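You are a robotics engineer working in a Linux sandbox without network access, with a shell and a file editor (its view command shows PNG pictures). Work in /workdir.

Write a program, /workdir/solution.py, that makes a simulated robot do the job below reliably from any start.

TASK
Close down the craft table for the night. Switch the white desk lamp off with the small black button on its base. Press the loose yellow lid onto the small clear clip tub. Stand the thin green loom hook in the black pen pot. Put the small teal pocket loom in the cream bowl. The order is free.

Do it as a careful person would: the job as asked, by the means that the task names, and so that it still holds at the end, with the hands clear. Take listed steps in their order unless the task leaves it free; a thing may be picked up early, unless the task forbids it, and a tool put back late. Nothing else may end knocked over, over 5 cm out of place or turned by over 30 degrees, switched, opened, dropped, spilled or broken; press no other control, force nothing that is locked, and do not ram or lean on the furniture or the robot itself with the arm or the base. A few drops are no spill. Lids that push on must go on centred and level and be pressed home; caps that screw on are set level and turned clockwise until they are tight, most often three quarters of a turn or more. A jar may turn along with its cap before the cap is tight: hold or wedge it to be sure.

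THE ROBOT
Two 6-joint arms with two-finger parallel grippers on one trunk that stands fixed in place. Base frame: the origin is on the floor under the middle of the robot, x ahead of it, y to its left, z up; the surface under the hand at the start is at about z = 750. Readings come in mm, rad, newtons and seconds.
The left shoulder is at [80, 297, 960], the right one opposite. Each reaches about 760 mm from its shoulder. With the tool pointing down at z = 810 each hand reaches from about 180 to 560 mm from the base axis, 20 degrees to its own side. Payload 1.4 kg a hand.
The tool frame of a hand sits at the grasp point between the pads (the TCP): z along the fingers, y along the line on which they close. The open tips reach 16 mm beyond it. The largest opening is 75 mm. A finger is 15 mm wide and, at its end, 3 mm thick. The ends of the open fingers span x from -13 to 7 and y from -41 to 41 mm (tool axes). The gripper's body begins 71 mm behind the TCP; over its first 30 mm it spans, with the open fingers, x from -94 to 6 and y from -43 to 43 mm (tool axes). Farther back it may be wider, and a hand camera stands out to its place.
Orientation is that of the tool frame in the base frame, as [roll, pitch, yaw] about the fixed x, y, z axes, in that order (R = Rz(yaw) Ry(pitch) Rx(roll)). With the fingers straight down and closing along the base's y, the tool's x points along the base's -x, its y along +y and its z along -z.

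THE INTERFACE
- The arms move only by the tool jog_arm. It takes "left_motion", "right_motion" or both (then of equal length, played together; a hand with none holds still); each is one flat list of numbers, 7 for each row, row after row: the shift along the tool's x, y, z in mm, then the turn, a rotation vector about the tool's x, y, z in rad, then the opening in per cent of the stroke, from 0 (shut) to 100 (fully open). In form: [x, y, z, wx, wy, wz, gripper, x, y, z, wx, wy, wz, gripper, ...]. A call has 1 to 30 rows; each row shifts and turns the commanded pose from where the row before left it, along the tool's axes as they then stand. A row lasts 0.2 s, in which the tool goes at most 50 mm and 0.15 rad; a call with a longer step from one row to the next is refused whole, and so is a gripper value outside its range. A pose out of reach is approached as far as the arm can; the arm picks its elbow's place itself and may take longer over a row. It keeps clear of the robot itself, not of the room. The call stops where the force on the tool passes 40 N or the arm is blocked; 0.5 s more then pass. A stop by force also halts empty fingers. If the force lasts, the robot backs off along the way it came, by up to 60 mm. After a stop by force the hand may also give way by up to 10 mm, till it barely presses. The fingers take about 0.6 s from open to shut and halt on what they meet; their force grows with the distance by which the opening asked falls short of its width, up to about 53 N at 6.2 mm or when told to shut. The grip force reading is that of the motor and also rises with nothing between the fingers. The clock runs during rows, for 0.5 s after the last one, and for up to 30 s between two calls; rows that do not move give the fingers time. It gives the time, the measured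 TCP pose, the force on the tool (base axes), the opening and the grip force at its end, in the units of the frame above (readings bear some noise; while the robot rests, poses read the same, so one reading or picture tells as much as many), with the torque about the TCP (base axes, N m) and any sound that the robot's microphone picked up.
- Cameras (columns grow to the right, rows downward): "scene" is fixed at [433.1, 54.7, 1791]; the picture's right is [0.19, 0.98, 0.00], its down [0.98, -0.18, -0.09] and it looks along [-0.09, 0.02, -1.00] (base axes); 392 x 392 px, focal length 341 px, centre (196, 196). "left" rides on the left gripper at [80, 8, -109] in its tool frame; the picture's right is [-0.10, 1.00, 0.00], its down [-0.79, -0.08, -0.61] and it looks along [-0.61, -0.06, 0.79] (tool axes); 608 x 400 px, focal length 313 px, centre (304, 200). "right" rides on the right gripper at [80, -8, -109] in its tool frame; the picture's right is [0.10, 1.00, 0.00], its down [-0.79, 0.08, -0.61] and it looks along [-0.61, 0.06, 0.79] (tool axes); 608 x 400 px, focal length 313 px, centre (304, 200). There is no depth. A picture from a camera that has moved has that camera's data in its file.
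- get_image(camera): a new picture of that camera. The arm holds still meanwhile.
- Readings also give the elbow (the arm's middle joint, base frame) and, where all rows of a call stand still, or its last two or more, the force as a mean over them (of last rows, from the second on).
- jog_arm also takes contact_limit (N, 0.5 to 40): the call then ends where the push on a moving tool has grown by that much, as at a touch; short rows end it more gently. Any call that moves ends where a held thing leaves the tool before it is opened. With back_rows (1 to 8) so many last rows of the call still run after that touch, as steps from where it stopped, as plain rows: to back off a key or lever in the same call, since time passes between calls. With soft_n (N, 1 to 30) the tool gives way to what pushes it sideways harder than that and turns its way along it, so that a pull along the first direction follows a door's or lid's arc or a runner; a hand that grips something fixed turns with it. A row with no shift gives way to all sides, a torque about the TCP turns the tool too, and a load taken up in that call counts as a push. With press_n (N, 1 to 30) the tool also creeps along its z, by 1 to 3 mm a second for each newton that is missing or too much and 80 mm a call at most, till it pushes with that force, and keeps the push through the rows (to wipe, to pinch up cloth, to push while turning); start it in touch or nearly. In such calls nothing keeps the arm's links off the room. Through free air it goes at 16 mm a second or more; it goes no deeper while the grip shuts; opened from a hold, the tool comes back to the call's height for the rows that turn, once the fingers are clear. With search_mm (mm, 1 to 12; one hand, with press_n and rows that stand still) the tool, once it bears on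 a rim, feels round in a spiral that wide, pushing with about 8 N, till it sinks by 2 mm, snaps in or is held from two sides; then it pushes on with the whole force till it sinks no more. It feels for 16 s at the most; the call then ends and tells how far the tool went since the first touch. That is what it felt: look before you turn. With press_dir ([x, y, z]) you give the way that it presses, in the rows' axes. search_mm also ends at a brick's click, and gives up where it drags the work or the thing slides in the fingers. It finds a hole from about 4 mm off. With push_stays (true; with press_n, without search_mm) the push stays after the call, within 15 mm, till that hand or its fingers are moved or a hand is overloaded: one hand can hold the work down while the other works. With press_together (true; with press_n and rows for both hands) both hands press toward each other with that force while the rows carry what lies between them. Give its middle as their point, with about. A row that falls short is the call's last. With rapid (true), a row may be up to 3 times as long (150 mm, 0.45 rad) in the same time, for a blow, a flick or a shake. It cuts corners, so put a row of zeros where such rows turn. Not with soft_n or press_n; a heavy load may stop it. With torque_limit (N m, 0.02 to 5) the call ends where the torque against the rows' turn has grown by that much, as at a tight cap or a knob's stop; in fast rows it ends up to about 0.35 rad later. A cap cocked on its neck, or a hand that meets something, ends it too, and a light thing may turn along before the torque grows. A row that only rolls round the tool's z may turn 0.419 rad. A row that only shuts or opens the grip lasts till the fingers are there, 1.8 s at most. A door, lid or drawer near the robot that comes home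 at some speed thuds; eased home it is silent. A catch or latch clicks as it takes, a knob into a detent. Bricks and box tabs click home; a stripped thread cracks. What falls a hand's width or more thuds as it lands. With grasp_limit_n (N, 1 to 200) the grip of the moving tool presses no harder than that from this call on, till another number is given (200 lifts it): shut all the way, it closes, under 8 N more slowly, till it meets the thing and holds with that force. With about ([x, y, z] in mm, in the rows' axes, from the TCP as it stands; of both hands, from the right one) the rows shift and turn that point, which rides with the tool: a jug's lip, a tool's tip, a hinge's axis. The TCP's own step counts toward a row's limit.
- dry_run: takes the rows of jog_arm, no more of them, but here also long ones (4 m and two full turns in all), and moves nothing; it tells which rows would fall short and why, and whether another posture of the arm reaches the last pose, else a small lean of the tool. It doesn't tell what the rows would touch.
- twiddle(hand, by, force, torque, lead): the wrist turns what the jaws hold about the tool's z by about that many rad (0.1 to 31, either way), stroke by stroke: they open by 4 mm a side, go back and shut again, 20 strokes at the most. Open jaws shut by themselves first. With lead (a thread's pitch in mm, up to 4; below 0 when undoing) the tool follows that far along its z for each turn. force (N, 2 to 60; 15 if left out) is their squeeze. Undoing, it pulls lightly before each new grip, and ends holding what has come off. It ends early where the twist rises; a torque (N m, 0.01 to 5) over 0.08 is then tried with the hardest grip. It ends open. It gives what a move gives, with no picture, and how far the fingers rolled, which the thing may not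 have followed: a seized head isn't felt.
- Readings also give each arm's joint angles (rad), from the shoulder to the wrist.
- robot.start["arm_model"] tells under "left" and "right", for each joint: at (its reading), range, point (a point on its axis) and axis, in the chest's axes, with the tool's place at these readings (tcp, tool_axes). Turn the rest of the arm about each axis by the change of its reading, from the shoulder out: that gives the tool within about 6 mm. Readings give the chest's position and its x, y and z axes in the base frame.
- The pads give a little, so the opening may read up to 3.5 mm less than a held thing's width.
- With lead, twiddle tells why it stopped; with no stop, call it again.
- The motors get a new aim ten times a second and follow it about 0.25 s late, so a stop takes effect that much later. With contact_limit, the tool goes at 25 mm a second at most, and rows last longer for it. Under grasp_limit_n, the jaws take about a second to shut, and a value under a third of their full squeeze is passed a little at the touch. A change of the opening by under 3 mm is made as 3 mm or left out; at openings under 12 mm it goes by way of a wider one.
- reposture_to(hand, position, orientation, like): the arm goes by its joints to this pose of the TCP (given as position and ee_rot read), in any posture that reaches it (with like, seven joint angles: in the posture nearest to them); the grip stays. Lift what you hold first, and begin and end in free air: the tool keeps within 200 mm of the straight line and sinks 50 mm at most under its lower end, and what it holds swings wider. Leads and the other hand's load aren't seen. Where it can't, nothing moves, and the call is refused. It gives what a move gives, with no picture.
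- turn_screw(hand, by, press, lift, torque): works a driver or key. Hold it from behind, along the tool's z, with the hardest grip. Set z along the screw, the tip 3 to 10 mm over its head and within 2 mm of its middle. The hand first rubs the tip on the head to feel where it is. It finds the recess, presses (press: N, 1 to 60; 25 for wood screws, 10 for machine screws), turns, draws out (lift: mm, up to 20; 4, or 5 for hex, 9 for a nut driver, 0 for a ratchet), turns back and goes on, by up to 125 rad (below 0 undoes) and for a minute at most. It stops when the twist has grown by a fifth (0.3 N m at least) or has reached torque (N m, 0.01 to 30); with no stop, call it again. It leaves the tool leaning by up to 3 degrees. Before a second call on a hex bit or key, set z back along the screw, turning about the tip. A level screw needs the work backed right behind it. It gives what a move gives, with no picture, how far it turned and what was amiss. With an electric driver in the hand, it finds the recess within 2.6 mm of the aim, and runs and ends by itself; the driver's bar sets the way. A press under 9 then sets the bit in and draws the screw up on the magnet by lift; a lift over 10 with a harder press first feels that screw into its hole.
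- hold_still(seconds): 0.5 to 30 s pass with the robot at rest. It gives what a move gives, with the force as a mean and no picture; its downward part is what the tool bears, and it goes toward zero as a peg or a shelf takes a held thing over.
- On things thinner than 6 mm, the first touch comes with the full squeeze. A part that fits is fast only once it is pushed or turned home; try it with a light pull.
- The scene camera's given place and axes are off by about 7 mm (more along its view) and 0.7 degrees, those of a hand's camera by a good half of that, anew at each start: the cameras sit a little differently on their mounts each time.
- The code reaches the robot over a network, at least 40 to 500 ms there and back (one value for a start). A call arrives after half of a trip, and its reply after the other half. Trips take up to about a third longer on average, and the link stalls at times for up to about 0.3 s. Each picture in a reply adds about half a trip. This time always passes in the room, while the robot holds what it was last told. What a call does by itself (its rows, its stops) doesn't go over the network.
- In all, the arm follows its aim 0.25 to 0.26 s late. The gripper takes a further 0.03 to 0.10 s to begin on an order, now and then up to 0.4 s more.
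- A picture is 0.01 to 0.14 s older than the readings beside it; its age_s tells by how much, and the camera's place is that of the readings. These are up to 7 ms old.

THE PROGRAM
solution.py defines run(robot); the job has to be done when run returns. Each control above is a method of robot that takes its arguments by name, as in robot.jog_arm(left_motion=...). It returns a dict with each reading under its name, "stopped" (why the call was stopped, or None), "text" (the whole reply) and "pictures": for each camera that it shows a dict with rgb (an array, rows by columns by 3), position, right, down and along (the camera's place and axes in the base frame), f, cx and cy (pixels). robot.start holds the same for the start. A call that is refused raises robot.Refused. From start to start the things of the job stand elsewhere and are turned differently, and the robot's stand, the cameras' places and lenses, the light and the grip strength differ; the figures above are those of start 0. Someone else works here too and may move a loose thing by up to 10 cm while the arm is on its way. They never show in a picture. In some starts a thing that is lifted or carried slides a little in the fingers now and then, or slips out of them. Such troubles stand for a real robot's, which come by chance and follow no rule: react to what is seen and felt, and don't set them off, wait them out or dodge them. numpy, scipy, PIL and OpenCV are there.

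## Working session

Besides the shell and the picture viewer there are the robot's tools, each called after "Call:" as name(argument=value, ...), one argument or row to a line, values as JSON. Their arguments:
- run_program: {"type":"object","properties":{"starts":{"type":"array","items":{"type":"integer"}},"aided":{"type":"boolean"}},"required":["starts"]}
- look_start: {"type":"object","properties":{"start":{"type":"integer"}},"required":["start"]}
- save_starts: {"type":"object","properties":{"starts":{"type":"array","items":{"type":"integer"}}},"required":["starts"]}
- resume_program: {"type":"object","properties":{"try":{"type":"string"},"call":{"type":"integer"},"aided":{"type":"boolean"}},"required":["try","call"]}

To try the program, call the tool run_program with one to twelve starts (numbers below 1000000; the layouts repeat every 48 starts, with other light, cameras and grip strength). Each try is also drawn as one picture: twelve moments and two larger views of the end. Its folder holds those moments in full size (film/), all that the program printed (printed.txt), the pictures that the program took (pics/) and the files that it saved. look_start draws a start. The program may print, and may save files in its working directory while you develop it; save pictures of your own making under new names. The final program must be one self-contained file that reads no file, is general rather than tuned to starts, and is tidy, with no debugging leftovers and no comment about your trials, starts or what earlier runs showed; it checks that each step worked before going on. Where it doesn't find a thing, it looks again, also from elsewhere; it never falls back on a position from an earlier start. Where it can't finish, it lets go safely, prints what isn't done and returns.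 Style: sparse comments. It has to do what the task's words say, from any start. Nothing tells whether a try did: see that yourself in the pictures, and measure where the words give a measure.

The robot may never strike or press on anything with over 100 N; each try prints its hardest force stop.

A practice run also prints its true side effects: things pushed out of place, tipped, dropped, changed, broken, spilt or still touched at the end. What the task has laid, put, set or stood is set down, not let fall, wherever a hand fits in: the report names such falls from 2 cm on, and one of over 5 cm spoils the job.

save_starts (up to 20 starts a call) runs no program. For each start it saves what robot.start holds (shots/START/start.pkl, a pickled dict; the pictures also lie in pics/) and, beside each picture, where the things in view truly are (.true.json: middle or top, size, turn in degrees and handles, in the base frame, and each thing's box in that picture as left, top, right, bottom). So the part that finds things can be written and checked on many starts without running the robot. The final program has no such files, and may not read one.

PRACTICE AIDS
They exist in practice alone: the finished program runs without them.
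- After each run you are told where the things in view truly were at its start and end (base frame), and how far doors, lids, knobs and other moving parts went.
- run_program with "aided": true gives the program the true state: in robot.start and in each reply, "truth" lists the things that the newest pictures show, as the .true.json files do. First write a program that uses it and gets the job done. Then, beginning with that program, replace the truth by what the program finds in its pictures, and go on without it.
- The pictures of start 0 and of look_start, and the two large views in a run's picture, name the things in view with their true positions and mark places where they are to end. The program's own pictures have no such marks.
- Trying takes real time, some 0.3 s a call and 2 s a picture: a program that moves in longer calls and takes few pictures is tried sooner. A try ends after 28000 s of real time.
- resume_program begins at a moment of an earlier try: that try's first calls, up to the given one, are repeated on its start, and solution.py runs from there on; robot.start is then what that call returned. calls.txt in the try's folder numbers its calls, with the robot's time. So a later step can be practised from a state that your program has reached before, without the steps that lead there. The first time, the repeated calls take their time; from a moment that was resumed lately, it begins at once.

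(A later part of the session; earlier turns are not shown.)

```bash
cd /workdir; cat src/e_plan.py; cat src/c_arm.py
```

```text
# ---------------------------------------------------------------- planning

# A thing's pose and a hold are both (position, axes); the hold is the tool's pose in the thing's frame.
LID_SEAT, BOWL_FLOOR = 773.3, 765.0
YAWS = np.arange(0, 360, 15) * DEG
BODIES = {"lid": np.c_[circle(27, 5, 12), np.full(12, 6.0)],
          "loom": np.array([[x, y, 7, 7.0] for x in (-24, -8, 8, 24) for y in (-10, 10)]),
          "hook": np.array([[x, 0, HOOK_RADIUS, 4.0] for x in range(2, 127, 12)])}


def grid(*ranges):
    return np.array(list(itertools.product(*ranges))).T


class Hold:
    """One way to pinch a thing that lies on the table."""

    def __init__(self, kind, along, yaw, tilt, width, opening, cost=0.0, aside=0.0):
        self.kind, self.along, self.width, self.opening, self.aside = kind, along, width, opening, aside
        self.cost = cost + 0.15 * (tilt / 45) ** 2
        self.rot = aim(yaw * DEG, tilt * DEG)
        self.p = np.array([along, 0, 0]) - self.rot @ [tilt / 11, 0, 11.5]
        self.p[2] = 0.3 - (SHUT_TIP @ self.rot[2]).min()
        self.as_picked = self.p, self.rot

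    def tool(self, p, rot):
        return p + rot @ self.p, rot @ self.rot

    def shut_at(self, tool, p, rot):
        """Note where the tool stood as it shut on a thing at this pose; the fingers centre it between them."""
        miss, closing = (tool - p) @ rot - self.p, self.rot[:, 1]
        self.p = self.p + miss - (miss @ closing) * closing
        self.as_picked = self.p, self.rot

    def slide(self, shift, twist):
        """Take it that the thing has moved by this, in its own axes, since it was picked up."""
        back = exp_rot(twist).T
        self.p, self.rot = back @ (self.as_picked[0] - shift), back @ self.as_picked[1]

    def load(self):
        """The thing's balls in the tool frame."""
        return placed(BODIES[self.kind], -self.p @ self.rot, self.rot.T)


def holds(kind):
    tilts = (-30, -16, 0, 10, 20, 28, 36, 42, 47)
    if kind == "lid":
        return [Hold(kind, 0, 0, tilt, 66, 75) for tilt in tilts]
    if kind == "loom":
        ways = (0, 0, 34, 56, 0), (-18, 0, 34, 56, 0.4), (0, 90, 62, 75, 0.6)
        return [Hold(kind, along, yaw, tilt, *rest) for along, yaw, *rest in ways for tilt in tilts]
    at_butt = [Hold(kind, 8, yaw, tilt, 6, 26) for yaw, tilt in ((180, -33), (180, -26), (0, 45))]
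    plain = [Hold(kind, along, yaw, tilt, 6.5, 26, along / 200) for along, yaw, tilt in
             itertools.product((30, 56, 74), (0, 180), (-20, 0, 20, 36))]
    # Where there is no room on one side, the closing fingers draw the hook to the other.
    drawn = [Hold(kind, along, yaw, tilt, 6.5, 66, 1.5, aside) for along, yaw, tilt, aside in
             itertools.product((20, 56, 80), (0, 180), (0, 25), (-22, 22))]
    return at_butt + plain + drawn


def lying(hold, pose):
    """Poses that a thing on the table may have once the fingers have shut on it, each with a cost."""
    spins = {"lid": YAWS, "hook": np.zeros(1), "loom": np.array([0, 180, 14, -14, 194, 166]) * DEG}[hold.kind]
    rot = turn(2, pose[2] + spins)
    return at_height(pose, TABLE) + hold.aside * rot[..., 1], rot, 3 * np.abs(np.sin(spins)) * (hold.kind == "loom")


def goals(kind, where):
    """Poses in which a thing may be let go at its place, each with a cost."""
    if kind == "lid":
        return np.tile(at_height(where["tub"], LID_SEAT), (len(YAWS), 1)), turn(2, YAWS), np.zeros(len(YAWS))
    if kind == "loom":
        yaw, short, fall, pitch = grid(YAWS, (0, 6, 12), (0, 8, 16, 24, 34), (0, 10 * DEG))
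        rot = turn(2, yaw) @ turn(1, -pitch)
        p = at_height(where["bowl"], BOWL_FLOOR) - short[:, None] * rot[..., 0] + (fall + short / 2)[:, None] * UP
        return p, rot, short / 12 + (fall / 12) ** 2 + 5 * pitch
    yaw, fall, lean = grid(np.arange(0, 360, 10) * DEG, (3, 8, 13, 20, 32), np.array([0, 4, 7]) * DEG)
    rot = turn(2, yaw) @ turn(1, np.pi / 2 - lean)
    centre, marker = where["pot"][:2], where["pot"][2:4]
    # The hook's lower part goes down the gap across from the marker.
    gap = at_height(centre + 7 * unit(centre - marker), POT_FLOOR + 35) + fall[:, None] * UP
    return gap - rot @ [HOOK_LENGTH - 35, 0, HOOK_RADIUS], rot, (fall / 14) ** 2 + 3 * lean


def pencil_balls(pose, bottom=866):
    return np.array([[*pose[:2] + (eraser - pose[:2]) * (z - 560) / 361, z, 5]
                     for eraser in (pose[4:6], pose[6:]) for z in np.arange(922, bottom, -7)])


def pen_balls(pose):
    """The marker, and the ring in which the pens lean."""
    ring = np.r_[circle(35, 890, 28), circle(33, 876, 20)] + at_height(pose, 0)
    return np.r_[[[*pose[2:4], z, 11] for z in (868, 881)], np.c_[ring, np.full(len(ring), 6.0)]]


def lamp_balls(pose):
    balls = np.array([[-120, 188, 1085, 100], [-99, 156, 1190, 70], [-40, 60, 1110, 55], [27, -36, 1020, 60],
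                      [15, -20, 930, 45], [8, -10, 860, 35], [0, 0, 795, 27]], float)
    return placed(balls, at_height(middle("lamp", pose), 0), turn(2, pose[2]))


def chest_posts(pose):
    """The chest of drawers beyond the table's end, on the side of the lamp's shade, and what stands on it."""
    posts = np.array([[x, 460, 0, 100, 865] for x in (-180, -100, -20, 60)] + [[-55, 560, 0, 100, 990]], float)
    return np.c_[middle("lamp", pose) + (posts[:, :3] @ turn(2, pose[2]).T)[:, :2], posts[:, 3:]]


class Planner:
    """Chooses arms and holds that are in reach and clear of the other things."""

    HOME = {"lid": "tub", "loom": "bowl", "hook": "pot"}

    def __init__(self, room, where):
        self.room, self.where, self.tried = room, where, []

    def rate(self, arm, p, rot, cost, way_in, without, opening, every=False, reserve=1.0):
        """Costs of tool poses that are reached over the given offsets; infinite where they won't do."""
        q = arm.joints(p + way_in, rot)
        near_limit = np.maximum(0, 0.3 - np.minimum(q - LOW, HIGH - q)).sum(axis=-1).max(axis=0)
        stretched = np.maximum(0, 0.9 - q[..., 2]).max(axis=0)
        cost = cost + 3 * near_limit + 2 * stretched + 0.05 * norm(q[0, :, 4:] - [np.pi / 2, 0]) ** 2
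        usable = np.flatnonzero(in_range(q, 0.042 + 0.018 * reserve).all(axis=0))
        usable, result = usable[np.argsort(cost[usable])], np.full(len(p), np.inf)
        for first in range(0, len(usable), 24):
            group = usable[first:first + 24]
            if not every and cost[group[0]] > result.min():
                break
            gap = self.room.clearance(arm, q[:, group], ("arm", "clutter", *without), opening, EMPTY).min(axis=0)
            result[group] = np.where(gap > 2 * reserve, cost[group] + 5 / np.clip(gap, 2, 12) - 5 / 12, np.inf)
        return result

    def on_table(self, arm, hold, poses, every=False):
        p, rot = hold.tool(*poses[:2])
        way_in = np.array([0 * p, 25 * UP + 0 * p, 12 * UP - 55 * rot[..., 2]])
        return self.rate(arm, p, rot, poses[2] + hold.cost, way_in, [hold.kind], hold.opening, every)

    def at_home(self, arm, hold, like=None, reserve=1.0):
        """Cost and tool pose of the best way to bring a held thing to its place, if possible turned like this."""
        *poses, cost = goals(hold.kind, self.where)
        p, rot = hold.tool(*poses)
        if like is not None:
            cost = cost + 8 * norm(log_rot(rot @ like.T))
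        way_in = np.array([0, 30, 145 if hold.kind == "hook" else 45])[:, None, None] * UP
        without, opening = [hold.kind, self.HOME[hold.kind]], min(hold.width + 10, STROKE)
        cost = self.rate(arm, p, rot, cost, way_in, without, opening, reserve=reserve)
        return cost.min(), p[cost.argmin()], rot[cost.argmin()]

    def fetch(self, kind, spots):
        """Arm, hold and choice of its lying poses, and a pose on the table if the thing has to go there first."""
        ways = [(arm, hold) for arm in self.room.arms.values() for hold in holds(kind)]
        picks = [self.on_table(arm, hold, lying(hold, self.where[kind])) for arm, hold in ways]
        first = np.array([costs.min() + self.tried.count((kind, i)) for i, costs in enumerate(picks)])
        last = np.array([self.at_home(arm, hold)[0] for arm, hold in ways])
        best, cost, stop = (first + last).argmin(), (first + last).min(), None
        if cost > 3 and spots is not None and len(spots):
            p = np.repeat(spots, 12, axis=0)
            stops = p, turn(2, np.tile(YAWS[::2], len(spots))), norm(p[:, :2] - self.where[kind][:2]) / 800
            if kind == "hook":
                stops = p - HOOK_LENGTH / 2 * stops[1][..., 0], *stops[1:]
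            useful = (first <= np.sort(first)[7]) & (first < np.inf) | (last <= np.sort(last)[7]) & (last < np.inf)
            between = np.array([self.on_table(arm, hold, stops, True) if use else np.full(len(p), np.inf)
                                for (arm, hold), use in zip(ways, useful)])
            there, onward = first[:, None] + between, last[:, None] + between
            total = 0.5 * there.min(axis=0) + onward.min(axis=0) + 1
            if total.min() < cost:
                i = total.argmin()
                best, cost, stop = there[:, i].argmin(), total[i], (stops[0][i], stops[1][i])
        if cost == np.inf:
            raise Trouble(f"the {kind} cannot be brought to its place")
        self.tried.append((kind, best))
        return *ways[best], picks[best].argmin(), stop

    def poke(self, spot, without):
        """Arm, tool pose and touching point of the shut fingers for a push down on a spot."""
        found = []
        for arm in self.room.arms.values():
            yaw, tilt, roll = DEG * grid(range(-30, 31, 15), range(0, 76, 5), (0, -45, 45, -90, 90, -110, 110))
            outward = bearing(spot - shoulder(arm.hand))
            rot = aim(outward + yaw, tilt, roll)
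            lowest = np.exp(-rot[:, 2] @ SHUT_TIP.T)
            point = lowest @ SHUT_TIP / lowest.sum(axis=1, keepdims=True)
            p = spot - apply(rot, point)
            way_in = np.array([0 * p - 3.5 * heading(outward), 12 * UP - 55 * rot[..., 2]])
            cost = 0.5 * tilt ** 2 + np.abs(yaw) + 0.2 * np.abs(roll) + 0.3 * np.abs(np.sin(2 * roll))
            cost = self.rate(arm, p, rot, cost, way_in, without, 0)
            found.append((cost.min(), arm, p[cost.argmin()], rot[cost.argmin()], point[cost.argmin()]))
        cost, *best = min(found, key=lambda entry: entry[0])
        if cost == np.inf:
            raise Trouble("the spot to press is out of reach")
        return best

# ---------------------------------------------------------------- motion

FINGER = np.array([[7, 0, 16], [-3, 0, 16], [7, 3, 16], [-3, 3, 16], [-50, 0, -38], [-70, 0, -56],
                   [7, 24, -55], [7, 24, -70], [-94, 24, -70]], float)
RAILS = np.array(list(itertools.product((-94.0, 7), (-45, 45), (-64, -92))))
SHUT_TIP = np.array(list(itertools.product((-7.5, 7.5), (-3, 3), [15.7])))

# Balls (x, y, z, radius) that fill the links, each in its own frame.
FINGER_BALLS = np.array([[-3, 1, 11, 4.5], [3, 1, 11, 4.5], [-7, 1, 3, 5.5], [2, 1, 3, 5.5], [-15, 2, -6, 6],
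                         [1.5, 2, -6, 6], [-22, 3, -17, 8], [0, 3, -16, 7.5], [-33, 5, -31, 10], [-17, 5, -31, 10],
                         [-2, 5, -28, 9.5], [-48, 9, -50, 14], [-27, 9, -50, 15], [-6, 9, -46, 14],
                         [-82, 10, -64, 12], [-8, 10, -64, 16]])
HAND_BALLS = np.array([[x, y, -82, 21] for x in (-76, -44, -12) for y in (-27, 0, 27)]
                      + [[-44, 0, z, 35] for z in (-115, -150, -185)]
                      + [[87, 0, -123, 22], [55, 0, -123, 10], [20, 0, -123, 10]], float)
UPPER_BALLS = np.array([[0, 0, z, 48] for z in (0, 66, 132, 198, 264)], float)
FORE_BALLS = np.array([[x, 0, 55, 42] for x in (40, 95, 150, 200)], float)
WRIST_BALLS = np.array([[0, 0, 0, 46], [64, 0, 68, 48]], float)
EMPTY = np.zeros((0, 4))


def hand_balls(opening):
    finger = FINGER_BALLS + [0, opening / 2, 0, 0]
    return np.r_[HAND_BALLS, finger, finger * [1, -1, 1, 1]]


def distance(outside):
    """Distance from a solid, given how far a point is outside it along each of its measures."""
    return norm(np.maximum(outside, 0)) + np.minimum(outside.max(axis=-1), 0)


def placed(balls, p, rot):
    centres = p[..., None, :] + balls[:, :3] @ np.swapaxes(rot, -1, -2)
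    return np.concatenate([centres, np.broadcast_to(balls[:, 3:], centres.shape[:-1] + (1,))], axis=-1)


class Arm:
    """One soft arm, steered by its joints so that friction and stiffness can be allowed for."""

    FRICTION, LOAD_FRICTION = np.array([4, 2, 2, 3, 5.5, 4.5]) * 1e-3, np.array([12.5, 4, 5]) * 1e-3
    STIFFNESS = np.array([80.0, 80, 80, 10, 10, 10]) * 1e3

    def __init__(self, robot, hand, model):
        self.robot, self.hand, self.model = robot, hand, model
        self.sense, self.drag, self.slack = np.zeros((3, 6))
        self.grip, self.load, self.heard = 100.0, EMPTY, ""
        self.read(robot.start)
        self.order = self.q

    def read(self, reply):
        hand = self.hand
        rot = Rotation.from_euler("xyz", reply[hand + "_ee_rot"]).as_matrix()
        self.q = inverse(hand, np.array(reply[hand + "_position"]), rot)
        if not self.q[2] > LOW[2]:
            self.q = np.array(reply[hand + "_joint angles"])[JOINTS]
        self.opening, self.reply = reply[hand + "_opening"], reply
        self.heard += "".join(line for line in reply["text"].splitlines() if line.startswith("heard"))

    def pose(self):
        return self.model.tool(self.q + self.slack, self.sense)

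    def point(self, local):
        p, rot = self.pose()
        return p + local @ rot.T

    def joints(self, p, rot):
        return self.model.joints(p, rot, self.sense) - self.slack

    def outline(self):
        """Corner points of both fingers and of their rails."""
        fingers = [(FINGER + [0, self.opening / 2, 0]) * [1, side, 1] for side in (1, -1)]
        return [self.point(part) for part in (*fingers, RAILS)]

    def balls(self, q, opening=None, load=None):
        hand = np.r_[hand_balls(self.opening if opening is None else opening), self.load if load is None else load]
        parts = zip((UPPER_BALLS, FORE_BALLS, WRIST_BALLS, hand), self.model.frames(q))
        return np.concatenate([placed(balls, *frame) for balls, frame in parts], axis=-2)

    def send(self, orders, **options):
        """Give the motors these aims in turn; tell whether all were carried out."""
        p, rot = forward(self.hand, np.array([self.order, *orders]))
        back = np.swapaxes(rot[:-1], 1, 2)
        rows = []
        for shift, twist in zip(apply(back, p[1:] - p[:-1]), log_rot(back @ rot[1:])):
            n = int(max(norm(shift) / 48, norm(twist) / 0.145) / (3 if options.get("rapid") else 1)) + 1
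            rows += [[*shift / n @ exp_rot(twist * k / n), *twist / n, self.grip] for k in range(n)]
        before, self.order = self.order, orders[-1]
        for part in np.array_split(np.array(rows), (len(rows) + 29) // 30):
            try:
                self.read(self.robot.jog_arm(**{self.hand + "_motion": part.ravel().tolist()}, **options))
            except self.robot.Refused as refusal:
                self.order = before
                raise Trouble(f"a move was refused ({refusal})") from refusal
            if self.reply["stopped"] or "out of reach" in self.reply["text"]:
                self.order, self.drag = self.q, np.zeros(6)
                return False
        return True

    def lead(self, q):
        """The aim that overcomes the joints' friction at these angles."""
        return q + self.drag * (self.FRICTION + (self.LOAD_FRICTION * np.abs(burden(q))) @ np.eye(6)[1:4])

    def follow(self, path, extra=0.0):
        orders = []
        for last, q in zip([self.q, *path], path):
            self.drag = np.clip(self.drag + (q - last) / 0.001, -1, 1)
            self.sense = np.clip(self.sense + (q - last) / 0.002, -1, 1)
            orders.append(np.clip(self.lead(q) + extra, LOW + 0.005, HIGH - 0.005))
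        if not self.send(orders):
            raise Trouble("a move was cut short")

    def glide(self, path, speed):
        """Go along a path through free air, with a soft start and stop; speed in mm a row."""
        p, rot = forward(self.hand, path)
        twist, bend = norm(log_rot(rot[1:] @ np.swapaxes(rot[:-1], 1, 2))), np.abs(np.diff(path[:, 2]))
        way = np.r_[0, np.cumsum(np.max([norm(np.diff(p, axis=0)), 330 * twist, 170 * bend], axis=0) + 1e-6)]
        rows = np.arange(int(way[-1] / speed) + 2)
        pace = np.cumsum(np.minimum(np.minimum(rows, rows[::-1]) * 0.4 + 0.3, 1))
        marks = pace / pace[-1] * way[-1]
        self.follow(np.stack([np.interp(marks, way, joint) for joint in path.T], axis=1))
        self.order = self.lead(self.q)

    def line(self, p, rot):
        """Joint angles along the straight way to a pose; given no axes, the tool may turn to spare the joints."""
        here, axes = self.pose()
        t = np.linspace(0, 1, 13)[:, None]
        if rot is None:
            slope = 1e3 * (self.model.tool(self.q + self.slack + 1e-3 * np.eye(6), self.sense)[0] - here)
            return self.q + t * (slope @ np.linalg.solve(slope.T @ slope + 150 ** 2 * np.eye(3), p - here))
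        path = self.joints(here + t * (p - here), exp_rot(t * log_rot(rot @ axes.T)) @ axes)
        if not in_range(path[-1], 0.005) or np.isnan(path).any():
            raise Trouble("a pose is out of reach")
        return path + (self.q - path[0]) * (1 - t)

    def eased(self, p, rot):
        """This place, drawn in as far as it takes to keep the elbow well bent."""
        spots = p - np.arange(0, 12, 0.25)[:, None] * unit(at_height(p - shoulder(self.hand), 0))
        return spots[np.argmax(self.joints(spots, rot)[:, 2] > 0.5)]

    def shift(self, p, rot, speed=18):
        self.glide(self.line(p, rot), speed)

    def swing_up(self, height, speed):
        """Lift the tool from the shoulder alone, which also takes it a little outward."""
        angle = height / norm((self.pose()[0] - shoulder(self.hand))[:2])
        self.glide(np.linspace(self.q, self.q - angle * np.eye(6)[1], 5), speed)

    def settle(self, p, rot, tolerance=0.8, slack=2.5):
        """Nudge the tool until it stands within tolerance sideways and within slack in height."""
        for _ in range(6):
            miss = p - self.pose()[0]
            if norm(miss[:2]) < tolerance and abs(miss[2]) < slack:
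                return
            self.shift(p, rot, 4)

    def torques(self, point):
        """What the joints have to give for one newton downward at a point of the tool."""
        slope, rot = jacobian(self.hand, self.q), forward(self.hand, self.q)[1]
        return -slope[2] - np.cross(slope[3:].T, rot @ point)[:, 2]

    def lower(self, p, rot):
        """Feel down to a pose in short steps, until a touch or a sound; tell the height that is left."""
        self.heard, extra, torques = "", np.zeros(6), self.torques(np.zeros(3))
        height, push = self.pose()[0][2] - p[2], 0
        for _ in range(20):
            if height < 0.6 + 0.5 * max(push, 0) or push > 3 or self.heard:
                break
            self.follow(self.line(p + max(height - 2, -0.3) * UP, rot)[[6, 12]], extra)
            height, extra = self.pose()[0][2] - p[2], self.order - self.lead(self.q)
            push = extra * self.STIFFNESS @ torques / (torques @ torques)
        if push > 2:
            self.drag = np.zeros(6)
            self.send([self.q])
        self.order = self.lead(self.q)
        return height

    def press(self, point, forces, sound, deepest):
        """Push a point of the tool straight down, ever harder, until the sound is heard; then let up."""
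        give, start, rest = self.torques(point) / self.STIFFNESS, self.point(point), self.order
        for force in forces:
            if sound in self.heard or self.point(point)[2] < deepest or norm(self.point(point) - start) > 12:
                break
            # An aim that stays far from the tool makes the robot stop, so such a push is kept short.
            short = bool(norm(forward(self.hand, rest + force * give)[0] - forward(self.hand, self.q)[0]) > 92)
            if not self.send([rest + force * give, rest + 8 * give][:1 + short], rapid=short):
                return sound in self.heard
        self.send([rest])
        return sound in self.heard

    def set_grip(self, opening, **options):
        self.grip = float(np.clip(100 * opening / STROKE, 0, 100))
        self.send([self.order], **options)


class Room:
    """What the arms have to keep clear of."""

    MARGIN = 18.0
    FIXED = np.array([[-90, -440, 790, 152, 440, 858], [-80, -35, 790, -12, 35, 1700]], float)

    def __init__(self, arms):
        self.arms = arms
        # Where a thing's post is left out, its finer parts count instead.
        self.posts, self.parts, self.balls = {}, {}, {}
        # Until they are found, the pot may stand anywhere and the lamp's shade hang anywhere far out.
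        self.boxes = {"any pot": np.array([[165, -900, 0, 1000, 900, 932.0]]),
                      "any lamp": np.array([[485, -900, 1040, 1000, 900, 1300.0]]),
                      "clutter": np.array([[165, -900, 0, 1000, 900, 770.0]])}
        self.dice = np.random.default_rng(0)

    def gaps(self, balls, arm, without=(), parts=True):
        """Distance of each ball from everything but its own arm."""
        def chosen(table, *more):
            return np.concatenate([*more, *(part for name, part in table.items() if name not in without)])

        other = self.arms[OTHER[arm.hand]]
        at = balls[..., None, :3]
        posts, boxes = chosen(self.posts, EMPTY), chosen(self.boxes, self.FIXED)
        spheres = chosen(self.balls, EMPTY if "arm" in without else other.balls(other.q),
                         *(self.parts.get(name, EMPTY) for name in without if parts))
        beside = np.stack([norm(at[..., :2] - posts[:, :2]) - posts[:, 2], at[..., 2] - posts[:, 3]], axis=-1)
        gaps = [distance(beside), distance(np.maximum(boxes[:, :3] - at, at - boxes[:, 3:]))]
        gaps.append(cdist(at.reshape(-1, 3), spheres[:, :3]).reshape(*at.shape[:-2], len(spheres)) - spheres[:, 3])
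        # The fingertips may touch the table.
        gaps.append(at[..., 2] - TABLE + 15 * (balls[..., 3:] < 8))
        return np.concatenate(gaps, axis=-1).min(axis=-1) - balls[..., 3]

    def clearance(self, arm, q, without=(), opening=None, load=None):
        """Least distance for each set of joint angles; far below zero where they are out of range."""
        result, valid = np.full(q.shape[:-1], -999.0), in_range(q)
        if valid.any():
            balls = arm.balls(q[valid], opening, load)
            own = norm(balls[:, 11:, None, :3] - balls[:, None, :3, :3]) - balls[:, 11:, None, 3] - 48
            # The robot keeps off its own frame as if the fingers were open, and goes by its readings.
            hand = placed(hand_balls(STROKE), *forward(arm.hand, q[valid]))
            frame = distance(np.maximum(self.FIXED[0, :3] - hand[..., :3], hand[..., :3] - self.FIXED[0, 3:]))
            result[valid] = np.c_[self.gaps(balls, arm, without), own.min(axis=2), frame - hand[..., 3] - 9].min(axis=1)
        return result

    def route(self, arm, goal):
        """Corners of a clear way in joint space."""
        ends = np.array([arm.q, goal])
        at_ends = self.clearance(arm, np.clip(ends, LOW + 0.041, HIGH - 0.041)) - 2

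        def clear(a, b):
            path = np.linspace(a, b, int(np.abs(b - a).max() / 0.035) + 3)[1:-1]
            need = np.minimum(self.MARGIN, (at_ends + 50 * norm(path[:, None] - ends)).min(axis=1))
            return (self.clearance(arm, np.clip(path, LOW + 0.041, HIGH - 0.041)) > need).all()

        def length(via):
            path = np.array([ends[0], via, goal])
            swept = forward(arm.hand, np.r_[np.linspace(*path[:2], 4), np.linspace(*path[1:], 4)])[0]
            turned, moved = (norm(np.diff(way, axis=0)).sum() for way in (path, swept))
            return turned + moved / (60 if len(arm.load) else 200)

        if clear(*ends):
            return ends
        leaving, arriving = [], []
        for spread in (0.06, 0.15, 0.15, 0.3, 0.3, 0.6, 0.15, 0.3, 0.6, 0.9):
            vias = ends[0] + self.dice.random((200, 1)) * (goal - ends[0]) + spread * self.dice.normal(size=(200, 6))
            for via in sorted(vias[self.clearance(arm, vias) > self.MARGIN + 6], key=length)[:50]:
                left, arrived = clear(ends[0], via), clear(via, goal)
                if left and arrived:
                    return np.array([ends[0], via, goal])
                leaving += [via] * int(left)
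                arriving += [via] * int(arrived)
            pairs = sorted(itertools.product(leaving[-25:], arriving[-25:]), key=lambda pair: norm(pair[0] - pair[1]))
            for first, second in pairs[:40]:
                if clear(first, second):
                    return np.array([ends[0], first, second, goal])
        raise Trouble("there is no clear way")

    def travel(self, arm, goal, opening=None):
        """Take a clear way. Fingers that are to narrow do so before it, and to widen after it."""
        if opening is not None and opening < arm.opening - 3:
            arm.set_grip(opening)
        for corner in self.route(arm, goal)[1:]:
            arm.glide(np.linspace(arm.q, corner, 25), 26 if len(arm.load) else 36)
        if opening is not None and opening > arm.opening + 3:
            arm.set_grip(opening)

    def vantage(self, arm, target, distance, without, dislike):
        """Cost and joint angles of the best pose for a picture of target; dislike rates the lines of sight."""
        radial = bearing(target - shoulder(arm.hand))
        options = np.array(list(itertools.product((1, 1.25, 1.6, 2.0), range(-60, 61, 30), range(-30, 71, 10),
                                                  (-80, -40, 0, 40, 80))))
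        far = options[:, 0] * distance
        rot = aim(radial + options[:, 1] * DEG, options[:, 2] * DEG, options[:, 3] * DEG)
        place, axes = arm.model.eye()
        ray = rot @ axes @ unit(np.array([0, -0.42 if len(arm.load) else -0.3, 1]))
        q = arm.joints(target - far[:, None] * ray - rot @ place, rot)
        cost = (2 * np.log(options[:, 0]) + dislike(ray) + 0.1 * norm(q - arm.q)
                + 0.002 * np.abs(options[:, [1, 3]]).sum(axis=1))
        for group in np.array_split(np.argsort(np.where(in_range(q, 0.1), cost, 99)), 20):
            sight = target - np.linspace(0.15, 0.9, 12)[:, None] * (far[:, None] * ray)[group, None]
            sight = np.concatenate([sight, np.full(sight.shape[:2] + (1,), 12.0)], axis=2)
            good = (self.clearance(arm, q[group], opening=STROKE) > self.MARGIN + 6) & in_range(q[group], 0.1)
            good &= self.gaps(sight, arm, (*without, *self.boxes), False).min(axis=1) > -6
            if good.any():
                return cost[group[good][0]], q[group[good][0]]
        return np.inf, None
```

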